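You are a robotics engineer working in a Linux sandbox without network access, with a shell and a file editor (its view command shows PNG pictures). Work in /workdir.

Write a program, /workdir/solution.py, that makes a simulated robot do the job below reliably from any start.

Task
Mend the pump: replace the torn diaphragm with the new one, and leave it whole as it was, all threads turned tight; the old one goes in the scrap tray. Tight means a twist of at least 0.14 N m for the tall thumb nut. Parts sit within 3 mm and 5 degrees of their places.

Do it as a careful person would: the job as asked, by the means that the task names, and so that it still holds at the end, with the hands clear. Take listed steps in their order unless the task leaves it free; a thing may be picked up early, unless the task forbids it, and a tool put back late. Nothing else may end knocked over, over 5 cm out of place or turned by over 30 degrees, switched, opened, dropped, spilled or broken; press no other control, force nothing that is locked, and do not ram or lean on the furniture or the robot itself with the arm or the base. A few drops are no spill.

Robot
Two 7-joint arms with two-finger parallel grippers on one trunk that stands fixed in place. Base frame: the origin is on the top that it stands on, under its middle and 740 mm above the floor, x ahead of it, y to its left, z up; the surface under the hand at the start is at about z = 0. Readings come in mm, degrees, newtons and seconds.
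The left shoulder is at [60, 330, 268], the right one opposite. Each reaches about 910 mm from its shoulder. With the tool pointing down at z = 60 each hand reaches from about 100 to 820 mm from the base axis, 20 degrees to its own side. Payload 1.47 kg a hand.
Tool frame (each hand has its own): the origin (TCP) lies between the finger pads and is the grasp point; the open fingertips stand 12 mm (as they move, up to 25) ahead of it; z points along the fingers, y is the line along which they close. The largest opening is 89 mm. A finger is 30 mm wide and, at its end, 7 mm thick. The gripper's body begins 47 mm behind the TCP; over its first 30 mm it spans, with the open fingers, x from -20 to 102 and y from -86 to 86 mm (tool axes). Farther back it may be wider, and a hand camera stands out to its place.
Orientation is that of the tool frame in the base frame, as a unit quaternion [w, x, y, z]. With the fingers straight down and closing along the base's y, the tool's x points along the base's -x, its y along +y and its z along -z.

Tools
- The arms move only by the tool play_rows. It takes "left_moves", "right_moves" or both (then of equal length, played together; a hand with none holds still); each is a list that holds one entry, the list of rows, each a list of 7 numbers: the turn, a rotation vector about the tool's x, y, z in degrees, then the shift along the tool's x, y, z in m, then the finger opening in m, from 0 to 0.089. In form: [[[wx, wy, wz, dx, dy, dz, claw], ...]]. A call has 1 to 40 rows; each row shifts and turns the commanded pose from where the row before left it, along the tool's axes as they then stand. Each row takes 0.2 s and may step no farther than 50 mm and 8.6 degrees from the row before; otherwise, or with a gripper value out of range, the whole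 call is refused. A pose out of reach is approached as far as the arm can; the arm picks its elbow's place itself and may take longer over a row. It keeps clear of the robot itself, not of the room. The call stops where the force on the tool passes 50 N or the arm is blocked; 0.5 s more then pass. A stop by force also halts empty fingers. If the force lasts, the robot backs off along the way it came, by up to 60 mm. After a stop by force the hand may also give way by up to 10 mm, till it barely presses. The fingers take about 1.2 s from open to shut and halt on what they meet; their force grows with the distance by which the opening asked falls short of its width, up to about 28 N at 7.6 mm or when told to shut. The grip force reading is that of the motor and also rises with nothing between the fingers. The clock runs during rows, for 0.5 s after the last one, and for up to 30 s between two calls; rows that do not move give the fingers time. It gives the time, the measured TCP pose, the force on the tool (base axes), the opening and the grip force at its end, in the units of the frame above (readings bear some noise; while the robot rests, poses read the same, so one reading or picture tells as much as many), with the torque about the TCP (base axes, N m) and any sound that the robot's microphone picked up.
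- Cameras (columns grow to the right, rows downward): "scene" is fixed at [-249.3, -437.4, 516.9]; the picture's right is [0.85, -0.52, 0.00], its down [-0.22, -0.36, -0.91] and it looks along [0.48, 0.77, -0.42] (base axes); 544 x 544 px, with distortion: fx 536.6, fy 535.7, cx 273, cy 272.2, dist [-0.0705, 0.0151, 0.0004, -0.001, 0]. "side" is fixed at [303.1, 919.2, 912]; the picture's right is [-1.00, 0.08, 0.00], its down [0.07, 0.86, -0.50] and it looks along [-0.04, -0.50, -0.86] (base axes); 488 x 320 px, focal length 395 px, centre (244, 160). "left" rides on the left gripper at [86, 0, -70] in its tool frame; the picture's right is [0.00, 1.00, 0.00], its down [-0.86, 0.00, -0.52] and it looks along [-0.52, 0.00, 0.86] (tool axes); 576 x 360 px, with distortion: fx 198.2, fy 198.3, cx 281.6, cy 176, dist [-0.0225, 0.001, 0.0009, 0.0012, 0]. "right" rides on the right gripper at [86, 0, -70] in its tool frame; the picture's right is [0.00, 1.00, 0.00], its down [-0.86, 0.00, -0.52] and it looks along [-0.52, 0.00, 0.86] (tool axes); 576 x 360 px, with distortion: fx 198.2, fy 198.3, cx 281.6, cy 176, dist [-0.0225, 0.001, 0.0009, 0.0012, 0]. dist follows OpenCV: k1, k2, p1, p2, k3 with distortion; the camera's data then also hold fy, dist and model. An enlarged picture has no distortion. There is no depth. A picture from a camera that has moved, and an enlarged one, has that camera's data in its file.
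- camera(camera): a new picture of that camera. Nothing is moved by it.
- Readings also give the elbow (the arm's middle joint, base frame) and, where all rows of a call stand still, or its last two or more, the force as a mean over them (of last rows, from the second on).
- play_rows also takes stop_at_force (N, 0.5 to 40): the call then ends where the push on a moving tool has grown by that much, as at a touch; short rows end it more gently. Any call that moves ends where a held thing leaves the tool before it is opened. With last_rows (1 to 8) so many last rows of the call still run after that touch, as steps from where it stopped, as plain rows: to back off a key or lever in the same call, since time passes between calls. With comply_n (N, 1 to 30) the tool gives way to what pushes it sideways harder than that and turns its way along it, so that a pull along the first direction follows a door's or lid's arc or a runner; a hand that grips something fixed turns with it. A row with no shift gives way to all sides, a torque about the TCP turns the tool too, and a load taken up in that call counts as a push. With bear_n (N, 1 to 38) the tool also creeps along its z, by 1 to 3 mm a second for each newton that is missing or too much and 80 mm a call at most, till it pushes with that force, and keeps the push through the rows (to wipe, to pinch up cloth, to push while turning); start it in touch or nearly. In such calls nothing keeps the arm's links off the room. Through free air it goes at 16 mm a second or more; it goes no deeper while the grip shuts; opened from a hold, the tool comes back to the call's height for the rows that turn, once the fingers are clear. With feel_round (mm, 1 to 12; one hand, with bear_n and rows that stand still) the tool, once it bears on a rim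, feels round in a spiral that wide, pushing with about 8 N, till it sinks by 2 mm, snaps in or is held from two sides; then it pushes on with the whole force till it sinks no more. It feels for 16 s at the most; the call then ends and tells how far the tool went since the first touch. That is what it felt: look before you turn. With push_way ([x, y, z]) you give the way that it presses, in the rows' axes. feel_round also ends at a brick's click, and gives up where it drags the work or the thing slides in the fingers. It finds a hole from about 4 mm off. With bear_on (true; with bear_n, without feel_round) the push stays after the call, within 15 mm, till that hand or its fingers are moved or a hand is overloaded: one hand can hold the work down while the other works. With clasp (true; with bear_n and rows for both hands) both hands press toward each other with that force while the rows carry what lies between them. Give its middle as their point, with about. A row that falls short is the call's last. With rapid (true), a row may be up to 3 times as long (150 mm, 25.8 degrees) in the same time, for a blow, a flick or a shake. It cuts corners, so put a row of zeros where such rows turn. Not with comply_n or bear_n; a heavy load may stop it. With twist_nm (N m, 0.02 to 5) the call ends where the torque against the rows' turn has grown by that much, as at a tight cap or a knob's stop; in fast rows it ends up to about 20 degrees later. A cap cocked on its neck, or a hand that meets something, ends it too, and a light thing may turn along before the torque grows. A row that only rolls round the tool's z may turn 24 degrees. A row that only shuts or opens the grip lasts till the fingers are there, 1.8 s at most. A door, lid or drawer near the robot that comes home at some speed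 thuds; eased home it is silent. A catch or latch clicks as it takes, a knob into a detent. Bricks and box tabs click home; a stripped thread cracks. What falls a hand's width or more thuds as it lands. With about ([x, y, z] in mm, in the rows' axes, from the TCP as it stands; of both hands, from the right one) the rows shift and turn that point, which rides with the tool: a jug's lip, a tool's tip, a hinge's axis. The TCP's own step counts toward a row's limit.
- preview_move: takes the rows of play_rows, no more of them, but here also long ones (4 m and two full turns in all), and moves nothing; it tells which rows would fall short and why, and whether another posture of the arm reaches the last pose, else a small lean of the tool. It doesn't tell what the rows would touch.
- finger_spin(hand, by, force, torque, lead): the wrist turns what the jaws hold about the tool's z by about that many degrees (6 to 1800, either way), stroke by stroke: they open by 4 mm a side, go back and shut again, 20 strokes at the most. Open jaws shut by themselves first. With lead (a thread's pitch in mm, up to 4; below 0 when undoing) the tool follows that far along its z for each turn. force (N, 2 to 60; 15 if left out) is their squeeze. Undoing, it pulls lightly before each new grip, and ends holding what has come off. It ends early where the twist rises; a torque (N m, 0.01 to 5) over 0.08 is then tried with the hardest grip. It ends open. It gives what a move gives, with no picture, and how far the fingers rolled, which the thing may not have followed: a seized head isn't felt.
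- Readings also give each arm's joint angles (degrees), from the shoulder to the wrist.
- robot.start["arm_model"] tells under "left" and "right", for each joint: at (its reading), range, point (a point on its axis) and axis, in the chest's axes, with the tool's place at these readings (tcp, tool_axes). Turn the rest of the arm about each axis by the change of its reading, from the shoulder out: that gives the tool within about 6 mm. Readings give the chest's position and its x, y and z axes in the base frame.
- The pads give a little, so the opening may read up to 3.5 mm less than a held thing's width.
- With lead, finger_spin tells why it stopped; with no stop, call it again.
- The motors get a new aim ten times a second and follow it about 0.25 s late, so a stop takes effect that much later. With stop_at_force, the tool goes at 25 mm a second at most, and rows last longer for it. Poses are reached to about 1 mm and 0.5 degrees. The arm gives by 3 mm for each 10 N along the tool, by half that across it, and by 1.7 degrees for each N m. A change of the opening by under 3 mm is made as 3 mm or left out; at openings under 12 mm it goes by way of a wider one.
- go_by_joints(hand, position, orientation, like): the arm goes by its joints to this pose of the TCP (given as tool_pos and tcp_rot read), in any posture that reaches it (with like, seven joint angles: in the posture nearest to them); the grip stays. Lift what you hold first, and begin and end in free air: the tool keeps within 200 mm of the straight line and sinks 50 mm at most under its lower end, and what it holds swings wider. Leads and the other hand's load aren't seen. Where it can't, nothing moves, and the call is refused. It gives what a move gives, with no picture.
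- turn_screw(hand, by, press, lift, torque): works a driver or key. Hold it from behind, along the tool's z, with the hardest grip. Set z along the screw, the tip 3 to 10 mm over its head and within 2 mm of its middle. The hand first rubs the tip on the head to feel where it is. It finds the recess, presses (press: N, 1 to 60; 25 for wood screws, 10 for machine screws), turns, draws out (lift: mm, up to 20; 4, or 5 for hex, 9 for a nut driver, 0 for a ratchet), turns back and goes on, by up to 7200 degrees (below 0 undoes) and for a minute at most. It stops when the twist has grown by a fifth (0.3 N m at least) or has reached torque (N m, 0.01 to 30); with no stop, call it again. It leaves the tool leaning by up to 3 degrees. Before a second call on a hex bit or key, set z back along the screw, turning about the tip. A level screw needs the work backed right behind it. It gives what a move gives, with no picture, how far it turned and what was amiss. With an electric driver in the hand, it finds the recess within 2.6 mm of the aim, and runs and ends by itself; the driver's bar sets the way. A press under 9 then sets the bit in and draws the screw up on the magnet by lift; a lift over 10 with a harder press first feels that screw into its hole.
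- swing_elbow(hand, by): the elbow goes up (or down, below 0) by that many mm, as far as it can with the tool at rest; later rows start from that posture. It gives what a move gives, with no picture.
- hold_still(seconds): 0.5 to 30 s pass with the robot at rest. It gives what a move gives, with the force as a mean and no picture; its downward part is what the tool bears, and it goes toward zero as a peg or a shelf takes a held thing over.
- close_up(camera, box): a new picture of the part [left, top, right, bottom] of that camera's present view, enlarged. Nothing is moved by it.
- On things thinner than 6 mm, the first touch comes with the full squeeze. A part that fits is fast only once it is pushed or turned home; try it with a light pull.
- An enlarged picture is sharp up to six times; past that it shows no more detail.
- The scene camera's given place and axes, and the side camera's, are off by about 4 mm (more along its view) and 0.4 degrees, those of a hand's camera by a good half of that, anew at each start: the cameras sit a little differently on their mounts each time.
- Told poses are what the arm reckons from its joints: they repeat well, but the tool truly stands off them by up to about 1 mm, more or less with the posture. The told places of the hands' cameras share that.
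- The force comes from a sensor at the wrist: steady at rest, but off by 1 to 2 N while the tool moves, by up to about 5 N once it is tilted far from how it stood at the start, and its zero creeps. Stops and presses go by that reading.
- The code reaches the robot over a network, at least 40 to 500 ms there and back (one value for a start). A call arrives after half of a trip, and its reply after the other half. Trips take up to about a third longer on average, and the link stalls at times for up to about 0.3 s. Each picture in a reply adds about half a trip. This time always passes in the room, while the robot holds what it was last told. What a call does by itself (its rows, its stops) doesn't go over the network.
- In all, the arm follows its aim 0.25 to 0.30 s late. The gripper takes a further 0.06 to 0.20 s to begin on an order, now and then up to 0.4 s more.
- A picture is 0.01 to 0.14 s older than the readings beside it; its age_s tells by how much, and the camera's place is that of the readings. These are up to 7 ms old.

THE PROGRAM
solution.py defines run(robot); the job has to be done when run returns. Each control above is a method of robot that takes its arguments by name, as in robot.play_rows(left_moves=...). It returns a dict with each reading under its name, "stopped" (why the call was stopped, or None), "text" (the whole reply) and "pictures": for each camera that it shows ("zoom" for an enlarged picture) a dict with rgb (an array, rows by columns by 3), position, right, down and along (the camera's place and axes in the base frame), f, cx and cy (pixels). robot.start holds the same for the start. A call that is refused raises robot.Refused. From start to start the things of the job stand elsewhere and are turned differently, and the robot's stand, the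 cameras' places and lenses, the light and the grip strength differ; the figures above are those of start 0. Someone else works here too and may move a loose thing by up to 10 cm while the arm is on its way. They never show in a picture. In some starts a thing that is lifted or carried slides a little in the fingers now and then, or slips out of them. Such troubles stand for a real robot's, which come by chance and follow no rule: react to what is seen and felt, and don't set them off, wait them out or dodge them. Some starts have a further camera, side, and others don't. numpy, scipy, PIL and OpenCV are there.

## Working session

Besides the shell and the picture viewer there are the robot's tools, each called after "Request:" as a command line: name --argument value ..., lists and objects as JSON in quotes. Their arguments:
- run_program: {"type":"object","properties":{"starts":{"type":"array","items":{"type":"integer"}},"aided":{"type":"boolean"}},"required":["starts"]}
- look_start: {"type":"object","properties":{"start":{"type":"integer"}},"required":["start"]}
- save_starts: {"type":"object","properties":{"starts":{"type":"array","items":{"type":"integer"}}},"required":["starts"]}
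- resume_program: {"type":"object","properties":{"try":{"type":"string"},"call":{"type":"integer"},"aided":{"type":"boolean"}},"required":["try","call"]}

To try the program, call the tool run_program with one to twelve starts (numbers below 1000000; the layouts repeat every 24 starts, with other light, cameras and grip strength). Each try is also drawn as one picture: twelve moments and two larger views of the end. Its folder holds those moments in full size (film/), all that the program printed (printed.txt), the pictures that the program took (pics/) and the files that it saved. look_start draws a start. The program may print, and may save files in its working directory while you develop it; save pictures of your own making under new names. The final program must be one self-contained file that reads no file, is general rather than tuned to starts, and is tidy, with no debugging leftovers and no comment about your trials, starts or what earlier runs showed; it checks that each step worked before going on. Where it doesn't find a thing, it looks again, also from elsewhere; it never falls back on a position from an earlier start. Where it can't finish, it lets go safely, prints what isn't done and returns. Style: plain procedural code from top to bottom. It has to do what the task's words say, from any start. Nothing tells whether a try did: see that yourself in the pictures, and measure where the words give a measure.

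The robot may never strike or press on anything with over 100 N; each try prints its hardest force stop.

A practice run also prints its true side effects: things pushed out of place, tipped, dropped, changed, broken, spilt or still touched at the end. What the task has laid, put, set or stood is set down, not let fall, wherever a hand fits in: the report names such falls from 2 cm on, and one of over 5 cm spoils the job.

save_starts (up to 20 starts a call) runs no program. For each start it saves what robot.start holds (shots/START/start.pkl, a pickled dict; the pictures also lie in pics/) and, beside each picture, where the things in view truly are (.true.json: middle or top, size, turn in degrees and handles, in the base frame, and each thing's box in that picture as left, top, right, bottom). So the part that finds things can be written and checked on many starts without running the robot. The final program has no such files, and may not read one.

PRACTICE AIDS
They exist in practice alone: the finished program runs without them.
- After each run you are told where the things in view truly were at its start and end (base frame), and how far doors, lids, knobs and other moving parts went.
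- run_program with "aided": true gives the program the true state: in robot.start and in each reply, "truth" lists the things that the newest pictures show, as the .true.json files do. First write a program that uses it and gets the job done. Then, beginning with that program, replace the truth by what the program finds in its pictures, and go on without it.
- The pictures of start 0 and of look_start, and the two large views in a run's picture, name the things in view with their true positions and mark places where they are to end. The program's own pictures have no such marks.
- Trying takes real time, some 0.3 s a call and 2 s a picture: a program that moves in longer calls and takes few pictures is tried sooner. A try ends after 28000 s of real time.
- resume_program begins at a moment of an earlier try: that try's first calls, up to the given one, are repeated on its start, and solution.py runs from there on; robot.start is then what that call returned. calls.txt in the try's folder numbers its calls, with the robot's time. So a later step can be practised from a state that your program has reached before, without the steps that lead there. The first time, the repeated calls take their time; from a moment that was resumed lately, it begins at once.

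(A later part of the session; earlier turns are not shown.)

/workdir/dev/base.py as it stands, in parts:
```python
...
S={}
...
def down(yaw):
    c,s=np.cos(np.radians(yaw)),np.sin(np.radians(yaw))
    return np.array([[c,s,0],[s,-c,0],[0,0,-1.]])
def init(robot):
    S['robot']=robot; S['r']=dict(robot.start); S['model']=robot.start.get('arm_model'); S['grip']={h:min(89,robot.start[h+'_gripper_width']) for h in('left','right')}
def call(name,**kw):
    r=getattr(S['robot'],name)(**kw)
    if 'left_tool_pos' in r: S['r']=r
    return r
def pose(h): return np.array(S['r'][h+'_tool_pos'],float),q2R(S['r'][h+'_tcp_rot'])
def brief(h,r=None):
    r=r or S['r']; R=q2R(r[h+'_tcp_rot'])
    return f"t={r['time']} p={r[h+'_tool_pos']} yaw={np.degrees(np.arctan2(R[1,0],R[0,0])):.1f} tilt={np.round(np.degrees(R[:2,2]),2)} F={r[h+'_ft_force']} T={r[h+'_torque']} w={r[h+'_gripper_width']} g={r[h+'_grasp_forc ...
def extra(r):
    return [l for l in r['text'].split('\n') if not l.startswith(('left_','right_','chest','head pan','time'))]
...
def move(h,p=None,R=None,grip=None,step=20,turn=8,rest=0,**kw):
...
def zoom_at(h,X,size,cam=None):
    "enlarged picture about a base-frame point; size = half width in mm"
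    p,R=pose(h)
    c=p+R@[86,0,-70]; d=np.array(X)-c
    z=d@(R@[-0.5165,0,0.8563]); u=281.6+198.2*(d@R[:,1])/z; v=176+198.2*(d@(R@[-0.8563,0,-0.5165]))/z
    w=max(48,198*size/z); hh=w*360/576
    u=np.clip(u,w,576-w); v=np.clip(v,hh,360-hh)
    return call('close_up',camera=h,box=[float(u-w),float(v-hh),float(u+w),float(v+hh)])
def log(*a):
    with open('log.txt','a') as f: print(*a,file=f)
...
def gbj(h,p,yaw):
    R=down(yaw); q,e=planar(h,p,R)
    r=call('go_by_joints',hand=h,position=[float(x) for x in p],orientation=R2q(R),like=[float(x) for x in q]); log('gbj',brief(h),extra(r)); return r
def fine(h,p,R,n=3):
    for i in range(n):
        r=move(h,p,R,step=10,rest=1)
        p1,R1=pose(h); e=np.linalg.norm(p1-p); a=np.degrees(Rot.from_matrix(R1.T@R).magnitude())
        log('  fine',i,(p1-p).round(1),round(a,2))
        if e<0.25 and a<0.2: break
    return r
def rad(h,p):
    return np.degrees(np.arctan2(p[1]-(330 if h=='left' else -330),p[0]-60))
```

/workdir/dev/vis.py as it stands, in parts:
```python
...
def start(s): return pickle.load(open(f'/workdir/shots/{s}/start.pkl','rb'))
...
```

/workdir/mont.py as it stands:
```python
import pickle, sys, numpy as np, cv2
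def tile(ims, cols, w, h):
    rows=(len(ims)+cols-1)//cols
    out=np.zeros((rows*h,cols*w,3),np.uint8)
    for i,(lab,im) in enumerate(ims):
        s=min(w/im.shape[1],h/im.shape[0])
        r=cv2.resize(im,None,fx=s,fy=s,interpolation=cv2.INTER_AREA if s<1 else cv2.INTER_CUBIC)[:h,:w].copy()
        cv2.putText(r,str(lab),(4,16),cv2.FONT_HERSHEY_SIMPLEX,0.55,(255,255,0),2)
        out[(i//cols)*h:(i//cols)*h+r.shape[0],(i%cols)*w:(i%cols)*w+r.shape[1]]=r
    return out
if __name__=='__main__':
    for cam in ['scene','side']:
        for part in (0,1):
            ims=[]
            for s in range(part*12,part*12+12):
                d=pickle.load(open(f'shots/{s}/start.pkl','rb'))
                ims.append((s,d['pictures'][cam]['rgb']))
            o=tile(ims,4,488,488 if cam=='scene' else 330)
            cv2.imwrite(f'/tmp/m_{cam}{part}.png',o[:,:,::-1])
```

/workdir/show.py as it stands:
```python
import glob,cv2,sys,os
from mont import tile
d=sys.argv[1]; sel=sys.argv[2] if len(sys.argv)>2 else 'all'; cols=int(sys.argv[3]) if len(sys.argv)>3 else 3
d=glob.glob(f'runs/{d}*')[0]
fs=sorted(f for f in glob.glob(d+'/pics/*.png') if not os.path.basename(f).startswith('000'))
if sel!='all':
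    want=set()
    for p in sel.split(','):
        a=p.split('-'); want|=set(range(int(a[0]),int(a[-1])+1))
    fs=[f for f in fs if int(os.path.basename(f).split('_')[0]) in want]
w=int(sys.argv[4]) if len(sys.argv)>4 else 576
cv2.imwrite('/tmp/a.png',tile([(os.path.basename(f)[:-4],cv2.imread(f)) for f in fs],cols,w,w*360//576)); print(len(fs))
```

```bash
cd /workdir; ls runs/007*; cut -c1-235 runs/007*/log.txt | sed 's/left joints allow a turn about the tool.s z of//' | head -60
```

```text
calls.txt
film
film.png
log.txt
pics
printed.txt
solution.py
gbj t=3.5 p=[317.5, 300.1, 299.7] yaw=0.0 tilt=[0. 0.] F=[-0.3, 0.0, 0.3] T=[0.0, -0.03, 0.0] w=88.9 g=0.0 q=[5.7, -44.2, 0.7, 141.7, 0.5, 82.5, 6.1] stop=None []
gbj t=4.8 p=[317.8, 300.3, 230.5] yaw=0.2 tilt=[-0.11 -0.  ] F=[-0.2, -0.3, 0.2] T=[0.04, -0.03, 0.02] w=88.9 g=0.1 q=[5.6, -43.8, 0.8, 152.9, 0.6, 71.1, 6.2] stop=None []
gbj t=9.2 p=[317.8, 300.1, 230.2] yaw=70.2 tilt=[0. 0.] F=[0.1, -0.1, 0.0] T=[0.02, 0.01, 0.01] w=88.9 g=0.1 q=[5.1, -43.9, 1.2, 153.0, 0.9, 71.0, 75.9] stop=None []
gbj t=14.5 p=[317.9, 299.7, 229.8] yaw=-70.0 tilt=[0.16 0.03] F=[0.1, 0.2, 0.2] T=[-0.04, 0.02, 0.01] w=88.9 g=0.1 q=[7.8, -44.0, -0.9, 153.1, -0.7, 70.8, -62.7] stop=None []
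gbj t=18.7 p=[318.0, 300.4, 300.2] yaw=0.2 tilt=[ 0.23 -0.11] F=[0.2, 0.1, -0.1] T=[-0.02, 0.03, 0.01] w=88.9 g=0.0 q=[6.3, -44.3, 0.2, 141.8, 0.2, 82.3, 6.6] stop=None []
gbj t=24.5 p=[317.9, 300.0, 259.6] yaw=140.2 tilt=[-0.04 -0.11] F=[0.2, 0.2, 0.3] T=[-0.04, 0.04, 0.02] w=88.9 g=0.0 q=[4.4, -44.3, 1.7, 148.3, 1.3, 76.1, 145.4] stop=None []
gbj t=32.0 p=[356.8, 303.9, 229.7] yaw=-105.0 tilt=[-0.07  0.09] F=[0.1, 0.1, 0.2] T=[-0.02, 0.0, 0.01] w=88.9 g=0.1 q=[4.5, -34.6, 0.5, 147.6, 0.2, 67.1, -100.2] stop=None []
  fine 0 [0.6 0.  0.3] 0.12
  fine 1 [-0.3 -0.5  0.4] 0.35
  fine 2 [ 0.6  0.1 -0.5] 0.12
turn 0 t=42.6 p=[357.1, 304.5, 180.9] yaw=94.9 tilt=[ 0.01 -0.16] F=[1.9, -0.2, -2.8] T=[-0.02, -0.03, 0.05] w=21.7 g=28.2 q=[-37.0, -40.3, 38.7, 152.6, 27.0, 63.7, 76.6] stop=None [] 10.4
 back t=45.9 p=[357.2, 304.3, 182.5] yaw=-105.5 tilt=[0.18 0.14] F=[0.3, -0.1, 0.2] T=[0.02, 0.05, 0.01] w=30.8 g=0.0 q=[5.2, -31.8, -0.1, 153.8, -0.3, 57.9, -100.3] stop=None [([357.0, 304.0, 155.0], 115.0, 0), ([298.0, 333.0, 154.0],
turn 1 t=49.5 p=[357.3, 304.2, 183.2] yaw=94.8 tilt=[0. 0.] F=[0.7, 0.4, -0.4] T=[0.01, 0.0, 0.0] w=21.7 g=27.7 q=[-37.1, -40.5, 38.7, 152.2, 26.8, 64.2, 76.6] stop=None [] 8.5
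 back t=53.6 p=[357.2, 304.2, 182.6] yaw=-105.0 tilt=[ 0.07 -0.09] F=[0.1, 0.0, 0.2] T=[-0.01, 0.02, 0.01] w=30.4 g=0.1 q=[4.9, -31.7, 0.1, 153.7, 0.0, 58.0, -100.1] stop=None [([357.0, 304.0, 155.0], -45.0, 0), ([298.0, 333.0, 154.0],
turn 2 t=57.1 p=[357.1, 304.0, 183.1] yaw=94.8 tilt=[0.08 0.08] F=[0.4, -0.2, 0.3] T=[0.09, 0.0, -0.01] w=22.0 g=27.9 q=[-36.0, -40.0, 37.8, 152.3, 25.9, 63.7, 77.4] stop=None [] 7.7
 back t=60.5 p=[357.0, 304.2, 184.0] yaw=-105.4 tilt=[0. 0.] F=[0.3, 0.0, 0.3] T=[0.0, 0.04, 0.02] w=30.8 g=0.0 q=[5.8, -31.9, -0.8, 153.5, -0.5, 58.3, -100.0] stop=None [([357.0, 304.0, 156.0], 155.0, 0), ([298.0, 333.0, 154.0], -84.0
turn 3 t=64.9 p=[357.0, 304.3, 184.3] yaw=94.9 tilt=[-0.01  0.16] F=[0.3, -0.3, 0.2] T=[-0.01, -0.05, 0.04] w=21.7 g=27.7 q=[-36.6, -40.3, 38.2, 152.1, 26.3, 64.2, 77.1] stop=None [] 10.1
 back t=68.5 p=[357.3, 304.5, 185.6] yaw=-105.3 tilt=[ 0.16 -0.02] F=[0.1, 0.2, 0.4] T=[-0.03, 0.01, 0.02] w=30.4 g=0.0 q=[5.5, -32.1, -0.6, 153.4, -0.4, 58.5, -100.0] stop=None [([357.0, 304.0, 156.0], -6.0, 0), ([298.0, 333.0, 154.0]
turn 4 t=72.7 p=[357.2, 303.9, 186.3] yaw=94.9 tilt=[-0.08 -0.08] F=[0.0, 0.1, 0.3] T=[0.01, 0.03, 0.04] w=21.7 g=28.3 q=[-35.7, -40.1, 37.3, 152.0, 25.6, 64.3, 77.7] stop=None [] 8.3
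 back t=75.9 p=[357.2, 304.4, 185.5] yaw=-105.3 tilt=[0.02 0.16] F=[0.2, 0.0, 0.3] T=[0.0, 0.03, 0.01] w=30.8 g=0.0 q=[5.2, -32.0, -0.2, 153.4, -0.4, 58.6, -100.0] stop=None [([357.0, 304.0, 157.0], -166.0, 0), ([298.0, 333.0, 154.0], 
turn 5 t=79.5 p=[357.3, 304.1, 186.0] yaw=94.9 tilt=[ 0.01 -0.16] F=[1.0, 0.5, 0.3] T=[-0.02, 0.03, 0.0] w=22.0 g=27.6 q=[-36.0, -40.3, 37.5, 152.1, 26.0, 64.3, 77.3] stop=None [] 6.7
 back t=82.9 p=[357.2, 304.6, 186.5] yaw=-105.3 tilt=[0.09 0.07] F=[0.0, 0.0, 0.0] T=[0.0, 0.0, 0.01] w=30.8 g=0.1 q=[6.0, -32.2, -0.9, 153.3, -0.7, 58.8, -99.8] stop=None [([357.0, 304.0, 157.0], 34.0, 0), ([298.0, 333.0, 154.0], -84.
turn 6 t=86.3 p=[357.3, 303.9, 187.2] yaw=94.9 tilt=[-0.1  0.4] F=[1.1, -0.7, -0.6] T=[-0.05, 0.02, 0.03] w=21.7 g=27.9 q=[-35.7, -40.3, 37.5, 151.9, 25.4, 64.4, 77.9] stop=None [] 7.3
 pull t=88.0 p=[357.3, 304.0, 187.2] yaw=94.9 tilt=[-0.17  0.15] F=[3.0, 0.0, -6.0] T=[0.0, 0.0, 0.04] w=21.7 g=28.2 q=[-35.7, -40.1, 37.3, 151.8, 25.4, 64.5, 77.8] stop=None [3.06, -0.18, -5.83]
 back t=91.4 p=[357.3, 304.3, 187.5] yaw=-105.3 tilt=[0.02 0.16] F=[0.3, -0.4, 0.4] T=[0.06, 0.04, 0.02] w=30.4 g=0.0 q=[6.8, -32.1, -1.7, 153.1, -1.1, 59.0, -99.4] stop=None [([357.0, 304.0, 158.0], -127.0, 0), ([298.0, 333.0, 154.0],
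turn 7 t=94.9 p=[357.3, 304.3, 188.2] yaw=94.8 tilt=[-0.08 -0.08] F=[-0.1, -0.3, 0.3] T=[0.06, 0.02, -0.01] w=21.7 g=28.2 q=[-36.2, -40.4, 37.4, 151.7, 25.9, 64.9, 77.2] stop=None [] 6.7
 pull t=96.5 p=[357.2, 304.3, 188.3] yaw=94.9 tilt=[ 0.08 -0.08] F=[3.3, -0.4, -6.7] T=[0.05, -0.08, 0.01] w=21.7 g=28.2 q=[-36.1, -40.4, 37.3, 151.7, 25.9, 64.8, 77.2] stop=None [3.36, -0.31, -6.82]
 back t=100.2 p=[357.3, 304.2, 188.5] yaw=-105.2 tilt=[0.25 0.05] F=[-0.1, 0.1, 0.2] T=[0.0, -0.02, 0.01] w=30.8 g=0.1 q=[6.1, -32.4, -1.0, 153.1, -0.7, 59.1, -99.6] stop=None [([357.0, 304.0, 158.0], 74.0, 0), ([298.0, 333.0, 154.0], 
turn 8 t=103.6 p=[357.1, 304.0, 189.2] yaw=95.1 tilt=[-0.01  0.32] F=[0.0, -0.8, -0.5] T=[-0.04, -0.05, 0.01] w=22.0 g=27.8 q=[-35.5, -40.3, 37.0, 151.7, 25.2, 64.7, 78.1] stop=None [] 6.4
 pull t=105.3 p=[357.0, 304.0, 189.2] yaw=94.9 tilt=[0.07 0.25] F=[3.1, -0.5, -5.4] T=[0.05, -0.07, 0.03] w=22.0 g=28.2 q=[-35.4, -40.3, 36.9, 151.7, 25.2, 64.6, 78.0] stop=None [3.02, -0.41, -5.29]
 back t=108.9 p=[357.2, 303.9, 189.3] yaw=-105.5 tilt=[0.18 0.14] F=[0.0, 0.3, 0.6] T=[-0.04, 0.01, 0.02] w=30.8 g=0.1 q=[6.1, -32.4, -0.9, 153.0, -0.8, 59.2, -99.8] stop=None [([357.0, 304.0, 159.0], -86.0, 0), ([298.0, 333.0, 154.0],
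turn 9 t=112.5 p=[357.3, 304.5, 189.7] yaw=94.8 tilt=[-0.16 -0.01] F=[0.3, -0.4, 0.5] T=[0.03, 0.03, -0.01] w=21.7 g=27.8 q=[-36.0, -40.3, 37.1, 151.5, 25.5, 65.1, 77.3] stop=None [] 8.0
 pull t=114.1 p=[357.3, 304.5, 189.7] yaw=94.8 tilt=[-0.16 -0.01] F=[2.1, -0.1, -5.8] T=[-0.03, -0.02, 0.04] w=21.7 g=27.6 q=[-35.9, -40.3, 37.1, 151.5, 25.5, 65.0, 77.4] stop=None [2.37, 0.0, -5.33]
 back t=117.5 p=[357.3, 304.4, 190.1] yaw=-105.4 tilt=[-0.12  0.34] F=[0.2, -0.1, 0.3] T=[0.01, 0.03, 0.02] w=30.4 g=0.0 q=[6.7, -32.2, -1.4, 152.6, -1.2, 59.7, -99.3] stop=None [([357.0, 304.0, 160.0], 113.0, 0), ([298.0, 333.0, 154.0
turn 10 t=121.1 p=[357.0, 304.2, 191.0] yaw=94.9 tilt=[-0.01  0.16] F=[0.5, -0.2, 0.3] T=[0.02, 0.06, 0.01] w=21.7 g=27.7 q=[-36.1, -40.7, 37.3, 151.4, 25.6, 65.3, 77.5] stop=None [] 6.8
 pull t=122.7 p=[357.1, 304.1, 193.2] yaw=94.6 tilt=[-0.01  0.16] F=[0.3, 0.0, 0.1] T=[0.0, 0.05, 0.02] w=21.7 g=28.6 q=[-36.0, -40.8, 37.0, 151.1, 25.4, 65.7, 77.3] stop=None [0.21, 0.17, 0.0]
lift t=124.9 p=[357.2, 304.0, 210.3] yaw=94.6 tilt=[-0.01  0.16] F=[0.3, 0.0, -0.1] T=[0.0, 0.03, 0.0] w=21.7 g=27.6 q=[-36.0, -41.8, 35.6, 149.0, 24.4, 68.8, 77.5] stop=None [": [340.0, -1
gbj t=129.7 p=[490.4, 420.1, 270.3] yaw=10.1 tilt=[-0.24  0.09] F=[-0.1, 0.1, -0.1] T=[-0.03, -0.01, 0.02] w=21.7 g=28.6 q=[-12.5, -7.0, 0.7, 117.6, 0.0, 69.6, -1.7] stop=None []
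put t=134.5 p=[490.4, 420.1, 43.7] yaw=9.8 tilt=[ 0.35 -0.08] F=[0.0, -0.1, 0.7] T=[0.04, 0.0, 0.03] w=21.7 g=27.5 q=[-12.2, 13.1, 0.4, 135.4, 0.0, 31.3, -2.2] stop=stopped in row 6 (left hand): the force on the tool changed by as much
open t=136.1 p=[490.4, 420.1, 43.6] yaw=9.8 tilt=[ 0.35 -0.08] F=[0.1, -0.1, 0.3] T=[0.02, 0.01, 0.02] w=33.6 g=0.0 q=[-12.2, 13.1, 0.4, 135.4, 0.0, 31.3, -2.2] stop=None [": [210.0, -220.0
[('vacuum pump', [312.0, 360.0, 78.0], [230.0, 110.0, 155.0], -84.0, 0, [0.0, 155.0]), ('new diaphragm', [-132.0, 125.0, 25.0], [56.0, 56.0, 14.0], -141.0, 0, [18.0, 33.0]), ('valve plate', [318.0, 300.0, 119.0], [96.0, 96.0, 27.0], -8
gbj t=143.2 p=[297.7, 333.3, 229.9] yaw=-99.2 tilt=[ 0.15 -0.17] F=[0.2, 0.1, 0.3] T=[-0.03, 0.05, 0.02] w=33.6 g=0.0 q=[-0.7, -49.7, -0.1, 155.9, 0.0, 73.7, -100.1] stop=None []
  fine 0 [ 0.1 -0.2  0.4] 0.41
  fine 1 [ 0.   0.  -0.5] 0.46
  fine 2 [-0.5  0.1  0.2] 0.41
turn 0 t=152.3 p=[297.9, 333.8, 181.9] yaw=100.9 tilt=[0.22 0.26] F=[-0.4, 0.4, 1.1] T=[0.01, 0.02, 0.0] w=21.3 g=28.1 q=[-47.2, -62.2, 40.3, 160.5, 35.8, 77.3, 66.5] stop=None [] 7.7
 back t=155.9 p=[297.8, 333.0, 182.1] yaw=-99.5 tilt=[0.34 0.13] F=[0.1, 0.0, 0.2] T=[-0.01, 0.01, 0.02] w=30.4 g=0.1 q=[0.4, -48.0, -1.0, 163.0, -0.9, 64.7, -99.3] stop=None [([490.0, 420.0, 13.0], -132.0, 0), ([298.0, 333.0, 155.0], 
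turn 1 t=159.3 p=[298.1, 333.7, 182.8] yaw=100.7 tilt=[ 0.25 -0.06] F=[0.1, 0.4, 0.9] T=[-0.03, 0.09, 0.03] w=22.0 g=27.6 q=[-47.3, -62.1, 40.0, 160.4, 35.8, 77.5, 66.1] stop=None [] 6.5
 back t=162.5 p=[298.3, 333.4, 183.0] yaw=-99.7 tilt=[ 0.4  -0.11] F=[0.0, 0.0, 0.4] T=[0.01, 0.01, 0.02] w=30.8 g=0.0 q=[-0.3, -48.0, -0.6, 162.9, -0.3, 64.8, -100.2] stop=None [([490.0, 420.0, 13.0], -132.0, 0), ([298.0, 333.0, 155.0
turn 2 t=166.9 p=[297.9, 333.5, 183.5] yaw=100.6 tilt=[0.16 0.01] F=[1.2, -0.2, -1.8] T=[0.04, -0.06, 0.04] w=22.0 g=27.7 q=[-47.2, -62.2, 40.0, 160.2, 35.6, 77.6, 66.2] stop=None [] 8.0
 back t=171.1 p=[297.7, 333.7, 183.9] yaw=-99.1 tilt=[ 0.24 -0.1 ] F=[0.2, 0.2, 0.4] T=[-0.03, 0.03, 0.02] w=30.8 g=0.0 q=[0.2, -48.0, -1.1, 162.7, -0.8, 65.1, -99.3] stop=None [([490.0, 420.0, 13.0], -132.0, 0), ([298.0, 333.0, 156.0]
turn 3 t=175.3 p=[298.2, 333.3, 184.7] yaw=100.9 tilt=[0.32 0.03] F=[0.6, -0.2, 0.0] T=[0.01, 0.0, 0.05] w=21.3 g=27.6 q=[-47.3, -62.2, 39.8, 160.1, 35.6, 77.8, 66.3] stop=None [] 8.8
 back t=179.5 p=[297.7, 333.2, 185.0] yaw=-99.3 tilt=[0.26 0.22] F=[0.3, 0.0, 0.1] T=[0.0, 0.04, 0.02] w=30.4 g=0.3 q=[0.6, -48.2, -1.1, 162.6, -1.2, 65.3, -99.0] stop=None [([490.0, 420.0, 13.0], -132.0, 0), ([298.0, 333.0, 156.0], -4
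turn 4 t=183.7 p=[298.0, 333.5, 185.5] yaw=100.7 tilt=[ 0.25 -0.06] F=[0.7, -0.1, 0.1] T=[0.0, 0.04, 0.04] w=22.0 g=27.9 q=[-47.2, -62.1, 39.5, 160.0, 35.3, 77.8, 66.4] stop=None [] 6.8
 back t=186.9 p=[297.8, 332.8, 186.8] yaw=-99.4 tilt=[ 0.32 -0.03] F=[0.2, 0.1, 0.3] T=[0.0, 0.03, 0.03] w=30.8 g=0.0 q=[0.2, -48.4, -0.9, 162.4, -0.7, 65.6, -99.5] stop=None [([490.0, 420.0, 13.0], -132.0, 0), ([298.0, 333.0, 157.0], 
turn 5 t=190.6 p=[297.8, 333.8, 187.5] yaw=101.0 tilt=[0.38 0.28] F=[3.4, 2.4, 0.4] T=[0.0, -0.05, 0.0] w=22.0 g=28.5 q=[-47.4, -62.5, 39.6, 159.8, 35.2, 78.2, 66.6] stop=None [] 5.6
 back t=195.1 p=[297.7, 333.3, 186.7] yaw=-99.4 tilt=[0.66 0.11] F=[0.1, -0.1, 0.0] T=[0.01, 0.01, 0.02] w=30.8 g=0.0 q=[0.1, -48.7, -0.7, 162.6, -0.7, 65.5, -99.6] stop=None [([490.0, 420.0, 13.0], -132.0, 0), ([298.0, 333.0, 157.0], 
turn 6 t=198.8 p=[298.0, 333.7, 187.4] yaw=100.6 tilt=[0.32 0.03] F=[0.8, 0.3, -0.5] T=[0.0, 0.06, 0.03] w=21.3 g=27.7 q=[-47.4, -62.3, 39.5, 159.7, 35.1, 78.2, 66.2] stop=None [] 7.0
 pull t=200.4 p=[298.0, 333.7, 187.5] yaw=100.7 tilt=[0.32 0.03] F=[2.5, -0.1, -6.3] T=[-0.01, -0.01, 0.03] w=21.3 g=27.3 q=[-47.3, -62.3, 39.4, 159.7, 35.1, 78.2, 66.3] stop=None [2.8, -0.05, -5.96]
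 back t=203.8 p=[297.8, 333.5, 188.5] yaw=-99.5 tilt=[ 0.16 -0.01] F=[0.2, 0.1, 0.1] T=[-0.02, 0.02, 0.03] w=30.4 g=0.0 q=[0.4, -48.4, -1.1, 162.1, -0.9, 66.0, -99.5] stop=None [([490.0, 420.0, 13.0], -132.0, 0), ([298.0, 333.0, 158.0]
```

```bash
cd /workdir; sed 's/left joints allow a turn about the tool.s z of//' runs/007*/log.txt | awk '/^head/{f=1} f' | sed 's/ q=\[[^]]*\]//' | grep -v '^\[' | cut -c1-200 | head -50; grep '^\[' runs/007*/log.txt | tail -1; ls runs/007*/pics/*.png | wc -l; ls runs/007*/pics/*.png | xargs -n1 basename | tr '\n' ' '
```

```text
head t=378.3 p=[317.8, 300.0, 169.6] yaw=5.7 tilt=[-0.23  0.1 ] F=[0.7, 0.1, 0.0] T=[-0.03, 0.11, 0.02] w=40.2 g=0.1 stop=None [": [250.0, -200.0]"]
head t=380.9 p=[317.8, 300.0, 169.8] yaw=5.7 tilt=[-0.23  0.1 ] F=[0.5, 0.6, 0.2] T=[0.03, 0.05, 0.07] w=25.9 g=27.9 stop=None [": [250.0, -200.0]"]
 up t=382.7 p=[317.2, 299.9, 174.1] yaw=5.7 tilt=[-0.23  0.1 ] F=[0.5, 0.2, -3.1] T=[-0.04, 0.07, 0.04] w=25.9 g=27.9 stop=None []
 up t=384.7 p=[318.1, 299.8, 190.6] yaw=5.7 tilt=[-0.23  0.1 ] F=[0.4, 0.2, -3.0] T=[-0.04, 0.05, 0.03] w=25.9 g=28.4 stop=None []
 up t=386.8 p=[318.0, 300.9, 209.9] yaw=5.7 tilt=[-0.23  0.1 ] F=[0.6, 0.2, -3.2] T=[-0.04, 0.09, 0.03] w=25.9 g=28.0 stop=None []
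 up t=389.1 p=[317.5, 299.4, 229.5] yaw=5.7 tilt=[-0.23  0.1 ] F=[0.6, 0.1, -3.3] T=[-0.02, 0.09, 0.02] w=25.9 g=28.0 stop=None []
gbj t=393.1 p=[189.5, 129.7, 269.9] yaw=-56.8 tilt=[ 0.1  -0.05] F=[0.6, 0.2, -3.3] T=[-0.03, 0.08, 0.03] w=25.9 g=28.0 stop=None []
put t=398.0 p=[190.0, 129.5, 48.9] yaw=-57.4 tilt=[ 0. -0.] F=[0.4, 0.2, -3.1] T=[-0.04, 0.06, 0.03] w=25.9 g=28.2 stop=stopped in row 8 (left hand): the force on the tool changed by as much as was as
open t=399.6 p=[190.0, 129.4, 48.9] yaw=-57.2 tilt=[ 0. -0.] F=[0.4, 0.3, 0.0] T=[-0.06, 0.06, 0.04] w=40.2 g=0.2 stop=None [": [220.0, -200.0]"]
gbj t=405.8 p=[318.4, 300.4, 250.4] yaw=6.1 tilt=[-0.1  -0.35] F=[0.7, 0.1, 0.0] T=[-0.03, 0.11, 0.03] w=40.2 g=0.0 stop=None []
  fine 0 [-0.5  0.1 -0.1] 0.17
  fine 1 [-0.1 -0.2  0. ] 0.42
  fine 2 [ 0.  -0.1  0.1] 0.12
plate t=418.6 p=[318.8, 299.8, 156.3] yaw=6.0 tilt=[-0.47  0.2 ] F=[0.9, 0.3, 0.6] T=[-0.07, 0.09, 0.04] w=35.7 g=0.1 stop=stopped in row 13 (left hand): the force on the tool changed by as much as wa
plate t=421.3 p=[318.3, 300.1, 156.4] yaw=6.0 tilt=[-0.36  0.21] F=[-0.1, 0.2, 0.9] T=[-0.08, 0.06, 0.03] w=0.0 g=21.7 stop=None [": [250.0, -200.0]"]
 up t=423.2 p=[318.5, 300.0, 161.4] yaw=6.0 tilt=[-0.36  0.21] F=[0.8, 0.2, 0.0] T=[-0.03, 0.11, 0.04] w=0.0 g=21.7 stop=None []
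 up t=425.2 p=[318.1, 300.0, 176.2] yaw=6.0 tilt=[-0.36  0.21] F=[0.6, 0.2, -0.1] T=[-0.04, 0.1, 0.04] w=0.0 g=22.0 stop=None []
 up t=427.4 p=[318.5, 299.8, 196.6] yaw=6.0 tilt=[-0.36  0.21] F=[0.7, 0.2, -0.2] T=[-0.04, 0.1, 0.03] w=0.0 g=21.7 stop=None []
 up t=429.9 p=[317.9, 299.9, 216.1] yaw=6.0 tilt=[-0.36  0.21] F=[0.5, 0.2, -0.1] T=[-0.04, 0.08, 0.03] w=0.0 g=22.3 stop=None []
gbj t=434.4 p=[84.5, 114.6, 269.9] yaw=-83.4 tilt=[0.08 0.09] F=[0.5, 0.1, 0.0] T=[-0.02, 0.06, 0.03] w=0.0 g=22.1 stop=None []
put t=439.7 p=[84.9, 114.8, 32.8] yaw=-83.2 tilt=[-0.01  0.16] F=[0.7, 0.1, 0.2] T=[-0.03, 0.11, 0.04] w=0.0 g=21.6 stop=None [": [220.0, -120.0]"]
open t=441.6 p=[84.9, 114.7, 32.9] yaw=-83.7 tilt=[-0.01  0.16] F=[0.8, 0.3, 0.1] T=[-0.04, 0.12, 0.04] w=36.0 g=0.1 stop=None [": [220.0, -120.0]"]
gbj t=448.5 p=[318.1, 300.1, 249.7] yaw=5.8 tilt=[-0.1  -0.23] F=[0.5, 0.4, 0.0] T=[-0.06, 0.07, 0.04] w=36.0 g=0.0 stop=None []
  fine 0 [-0.2  0.3  0.1] 0.14
  fine 1 [-0.1  0.3  0.3] 0.14
  fine 2 [ 0.6 -0.4  0.2] 0.14
dia t=461.2 p=[318.8, 299.3, 156.7] yaw=5.7 tilt=[-0.24  0.22] F=[0.7, -0.2, 0.3] T=[0.02, 0.09, 0.04] w=31.8 g=0.1 stop=stopped in row 13 (left hand): the force on the tool changed by as much as was 
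dia t=463.6 p=[318.8, 299.4, 156.7] yaw=5.7 tilt=[-0.24  0.22] F=[0.6, 0.1, -0.2] T=[-0.03, 0.09, 0.04] w=0.0 g=21.1 stop=None [": [250.0, -200.0]"]
 up t=465.5 p=[318.4, 299.6, 162.0] yaw=5.7 tilt=[-0.13  0.22] F=[0.7, 0.2, -0.1] T=[-0.04, 0.1, 0.04] w=0.0 g=21.7 stop=None []
 up t=467.4 p=[318.6, 299.2, 176.6] yaw=5.7 tilt=[-0.13  0.22] F=[0.8, 0.1, 0.0] T=[-0.02, 0.11, 0.04] w=0.0 g=21.6 stop=None []
 up t=469.6 p=[318.6, 299.9, 196.8] yaw=5.7 tilt=[-0.13  0.22] F=[0.6, 0.1, -0.2] T=[-0.02, 0.09, 0.04] w=0.0 g=21.2 stop=None []
 up t=472.2 p=[318.7, 299.5, 216.8] yaw=5.7 tilt=[-0.13  0.22] F=[0.4, -0.1, 0.1] T=[0.02, 0.06, 0.03] w=0.0 g=21.6 stop=None []
gbj t=476.1 p=[434.0, 587.4, 269.9] yaw=34.8 tilt=[-0.18  0.18] F=[0.8, 0.2, 0.2] T=[-0.04, 0.12, 0.03] w=0.0 g=21.6 stop=None []
put t=481.6 p=[434.9, 587.4, 28.5] yaw=34.7 tilt=[ 0.07 -0.22] F=[0.2, 0.0, 0.9] T=[-0.02, 0.09, 0.04] w=0.0 g=21.9 stop=stopped in row 8 (left hand): the force on the tool changed by as much as was a
open t=483.5 p=[434.2, 586.8, 28.9] yaw=34.7 tilt=[ 0.07 -0.22] F=[0.7, -0.1, 1.7] T=[0.03, 0.07, 0.03] w=31.8 g=0.1 stop=None [": [220.0, -220.0]"]
gbj t=489.7 p=[316.9, 299.8, 230.1] yaw=0.0 tilt=[-0.11  0.23] F=[0.7, 0.1, 0.5] T=[-0.03, 0.1, 0.05] w=31.8 g=0.0 stop=None []
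gbj t=494.5 p=[318.2, 299.8, 199.8] yaw=69.9 tilt=[-0.19 -0.13] F=[0.7, 0.1, 0.3] T=[-0.02, 0.1, 0.04] w=88.9 g=0.0 stop=None []
gbj t=499.8 p=[318.0, 299.8, 200.3] yaw=-69.9 tilt=[ 0. -0.] F=[0.5, -0.1, 0.0] T=[0.01, 0.07, 0.03] w=88.9 g=0.0 stop=None []
[('vacuum pump', [312.0, 360.0, 78.0], [230.0, 110.0, 155.0], -84.0, 0, [0.0, 155.0]), ('new diaphragm', [-132.0, 125.0, 25.0], [56.0, 56.0, 14.0], -141.0, 0, [18.0, 33.0]), ('valve plate', [319.0, 301.0, 119.0], [96.0, 96.0, 27.0], -84.0, 0, [105.0, 132.0]), ('pump head', [184.0, 125.0, 18.0], [111.0, 96.0, 36.0], -147.0, 0, [0.0, 36.0]), ('tall thumb nut', [490.0, 420.0, 13.0], [22.0, 22.0, 26.0], -132.0, 0, [0.0, 26.0]), ('tall thumb nut', [496.0, 465.0, 13.0], [22.0, 22.0, 26.0], -134.0, 0, [0.0, 26.0]), ('tall thumb nut', [540.0, 456.0, 13.0], [22.0, 22.0, 26.0], -120.0, 0, [0.0, 26.0]), ('scrap', None, [124.0, 104.0], -142.0, None, None), ('scrap tray', [427.0, 598.0, 13.0], [130.0, 110.0, 25.0], -142.0, 0, [0.0, 25.0]), ('pump leaflet', [501.0, 154.0, 133.0], [420.0, 193.0, 265.0], -147.0, 0, [0.0, 265.0])]
56
000_left.png 000_right.png 000_scene.png 000_side.png 005_zoom.png 006_left.png 009_zoom.png 013_zoom.png 017_zoom.png 018_left.png 022_zoom.png 067_zoom.png 070_zoom.png 075_zoom.png 079_zoom.png 080_left.png 122_zoom.png 124_zoom.png 128_zoom.png 133_zoom.png 134_left.png 173_zoom.png 175_zoom.png 179_zoom.png 183_zoom.png 184_left.png 189_zoom.png 193_zoom.png 196_zoom.png 198_zoom.png 203_zoom.png 205_zoom.png 209_zoom.png 213_zoom.png 214_left.png 219_zoom.png 223_zoom.png 226_zoom.png 228_zoom.png 232_zoom.png 235_zoom.png 239_zoom.png 243_zoom.png 244_left.png 248_zoom.png 253_zoom.png 256_zoom.png 258_zoom.png 262_zoom.png 264_zoom.png 269_zoom.png 273_zoom.png 274_left.png 278_zoom.png 281_zoom.png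 284_zoom.png 
```

```bash
cd /workdir; python3 show.py 007 70-79,189-213,219-228
```

```text
15
```

View /tmp/a.png

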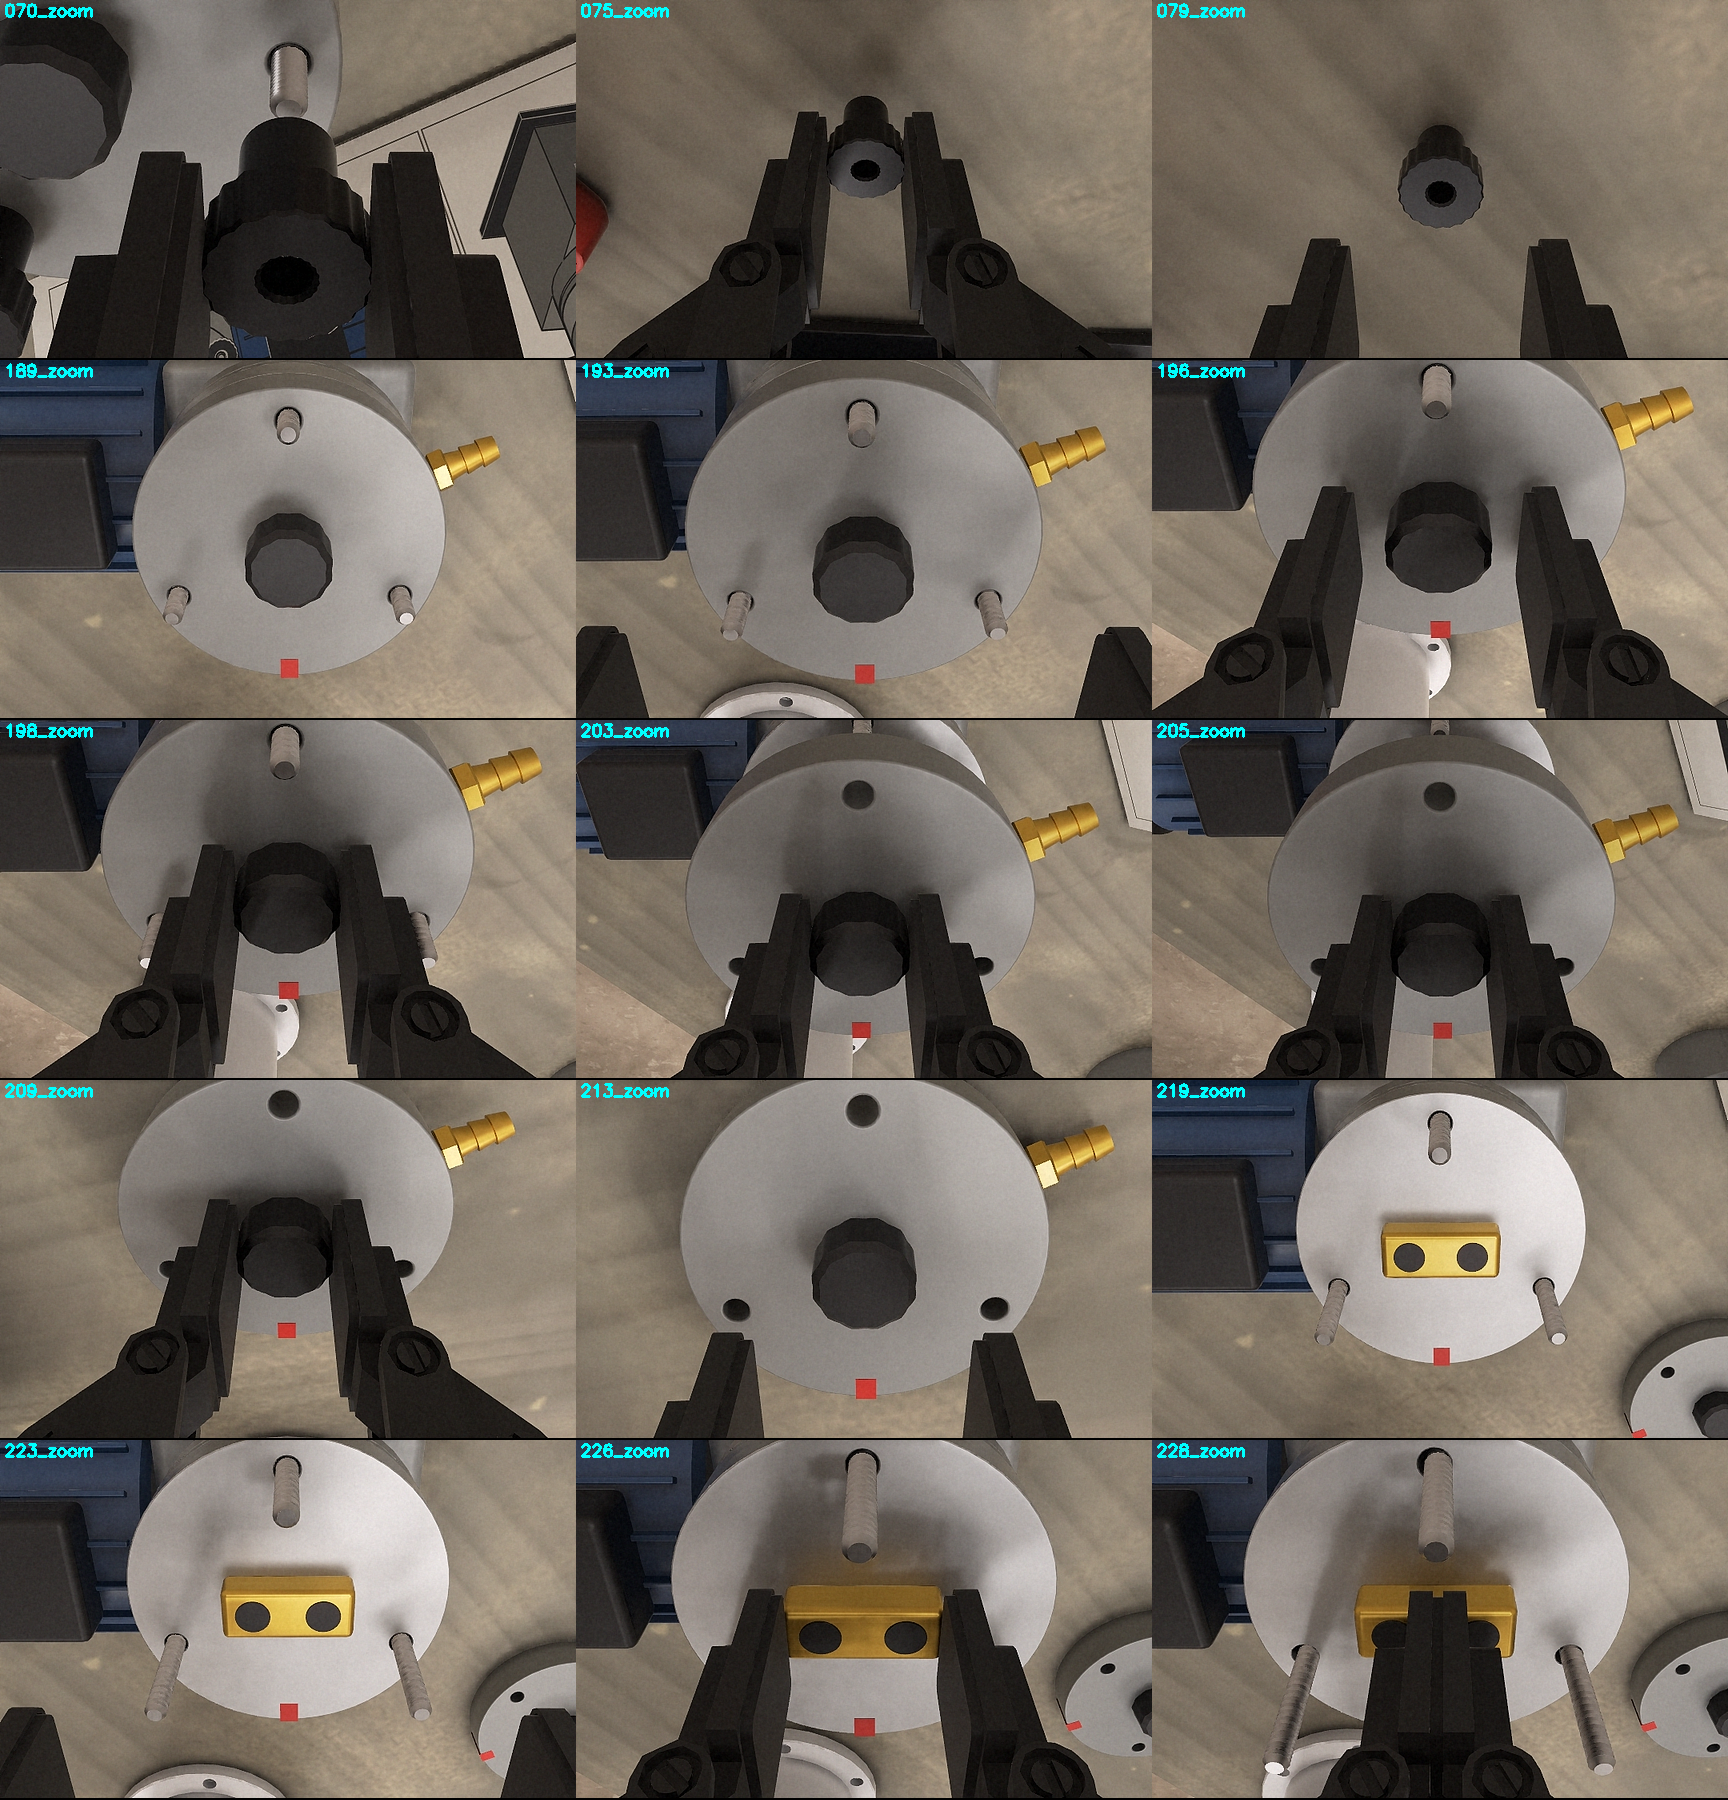

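```bash
cd /workdir; awk '$2>395 && $2<408' runs/007*/calls.txt; python3 - <<'E'
import pickle
d=pickle.load(open('/workdir/shots/4/start.pkl','rb'))
open('/workdir/dev/model4.py','w').write('MODEL4='+repr(d['arm_model'])+'\n')
E
cat > dev/e4.py <<'E'
def alltruth(r): log([(t['name'],t.get('centre'),t.get('size'),t['yaw'],t.get('tilt'),t.get('foot_top_z')) for t in r['truth'] if 'diaph' in t['name'] or 'plate' in t['name']])
def put(h,P,yaw,zt,op):
    p,R=pose(h)
    move(h,[p[0],p[1],270],R,step=15)
    gbj(h,[P[0],P[1],270],yaw); R=down(yaw)
    move(h,[P[0],P[1],zt+15],R,step=30)
    zoom_at(h,[P[0],P[1],zt-5],75)
    r=move(h,[P[0],P[1],zt-8],R,step=3,stop_at_force=3); log('put',brief(h),extra(r))
    r=move(h,grip=op,rest=1); log('open',brief(h),extra(r))
    p,R=pose(h)
    move(h,p+[0,0,45],R,grip=op); move(h,grip=89,rest=1)
    r=zoom_at(h,[P[0],P[1],15],75); alltruth(r)
    move(h,[P[0],P[1],270],R,step=40)
def run(robot):
    init(robot); h='left'; S['model']=MODEL4
    C=np.array([318,300.]); py=-84
    for name,z,zt,P,op,yaw in(('plate',147,42,(85,115),25,py),('dia',131,33,(434,587),28,py+90)):
        gbj(h,[C[0],C[1],250],yaw); R=down(yaw); move(h,grip=89,rest=1)
        zoom_at(h,[C[0],C[1],120],90)
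        fine(h,np.array([C[0],C[1],200.]),R,1); r=zoom_at(h,[C[0],C[1],120],80); alltruth(r)
        move(h,grip=op)
        r=move(h,[C[0],C[1],z],R,step=4,stop_at_force=5); log(name,brief(h),extra(r))
        zoom_at(h,[C[0],C[1],z-25],70)
        r=move(h,grip=0,rest=2); log(name,brief(h),extra(r))
        zoom_at(h,[C[0],C[1],z-25],70); call('close_up',camera='side',box=[170,170,240,240])
        p,R1=pose(h)
        for dz in (5,20,40,60):
            r=move(h,p+[0,0,dz],R1,step=5,rest=2); log(' up',brief(h),extra(r)[:-1]); alltruth(r)
            if dz>=60: zoom_at(h,[C[0],C[1],z+dz-45],85)
        put(h,P,rad(h,P),zt,op)
    for y,z in((0,230),(70,200),(-70,200)):
        gbj(h,[C[0],C[1],z],y); move(h,grip=89,rest=1); zoom_at(h,[C[0],C[1],120],90)
    gbj(h,[150,150,300],-60); gbj(h,[-132,125,200],-170); R=down(-170); move(h,grip=89,rest=1)
    zoom_at(h,[-132,125,25],110)
    move(h,[-132,125,100],R,rest=1); zoom_at(h,[-132,125,25],70)
    move(h,grip=32); r=move(h,[-132,125,46],R,step=4,stop_at_force=5); log('new',brief(h),extra(r))
    r=move(h,grip=0,rest=2); log('new',brief(h),extra(r)); zoom_at(h,[-132,125,25],60)
    move(h,[-132,125,250],R,rest=1); zoom_at(h,[-132,125,225],60)
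    gbj(h,[150,150,300],-60); gbj(h,[C[0],C[1],230],py+90); R=down(py+90)
    fine(h,np.array([C[0],C[1],190.]),R,2); zoom_at(h,[C[0],C[1],140],90)
    r=move(h,[C[0],C[1],120],R,step=3,stop_at_force=3); log('seat',brief(h),extra(r)); alltruth(r)
    r=move(h,grip=28,rest=1); alltruth(r)
    r=move(h,[C[0],C[1],200],R); move(h,grip=89,rest=1); r=zoom_at(h,[C[0],C[1],120],80); alltruth(r)
E
cat dev/base.py dev/model4.py dev/e4.py > solution.py
```

```text
171 395.3 s play_rows
172 395.6 s close_up
173 398.0 s play_rows
174 399.6 s play_rows
175 401.2 s play_rows
176 401.5 s close_up
177 401.9 s camera
178 403.8 s play_rows
179 405.8 s go_by_joints
180 407.8 s play_rows
```

Request:
resume_program --try "runs/007_start4" --call 178 --aided true

```text
start 4: the program ran to its end; ended at 541 s after 83 calls; force stops 0; side effects: none; picture: runs/008_start4/film.png
truly, at the start (base frame, mm): vacuum pump middle [312.0, 360.0, 78.0], turned -84.0 degrees; new diaphragm middle [-132.0, 125.0, 25.0], turned -141.0 degrees; valve plate middle [318.0, 300.0, 119.0], turned -84.0 degrees; pump head middle [319.0, 293.0, 139.0], turned -84.0 degrees; tall thumb nut middle [357.0, 304.0, 154.0], turned -84.0 degrees; tall thumb nut middle [298.0, 333.0, 154.0], turned -84.0 degrees; tall thumb nut middle [306.0, 263.0, 154.0], turned -84.0 degrees; scrap top [434.0, 587.0, 4.0], turned -141.0 degrees; pump leaflet middle [501.0, 154.0, 133.0], turned -147.0 degrees; scrap tray middle [434.0, 587.0, 13.0], turned -141.0 degrees
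truly, at the end (base frame, mm): vacuum pump middle [312.0, 360.0, 78.0], turned -84.0 degrees; new diaphragm middle [319.0, 301.0, 107.0], turned 37.0 degrees; valve plate middle [85.0, 115.0, 14.0], turned -83.0 degrees; pump head middle [184.0, 125.0, 18.0], turned -147.0 degrees; tall thumb nut middle [490.0, 420.0, 13.0], turned -132.0 degrees; tall thumb nut middle [496.0, 465.0, 13.0], turned -134.0 degrees; tall thumb nut middle [540.0, 456.0, 13.0], turned -120.0 degrees; torn diaphragm middle [435.0, 588.0, 11.0], turned -55.0 degrees; scrap top [434.0, 587.0, 4.0], turned -141.0 degrees; pump leaflet middle [501.0, 154.0, 133.0], turned -147.0 degrees; scrap tray middle [434.0, 587.0, 13.0], turned -141.0 degrees
```

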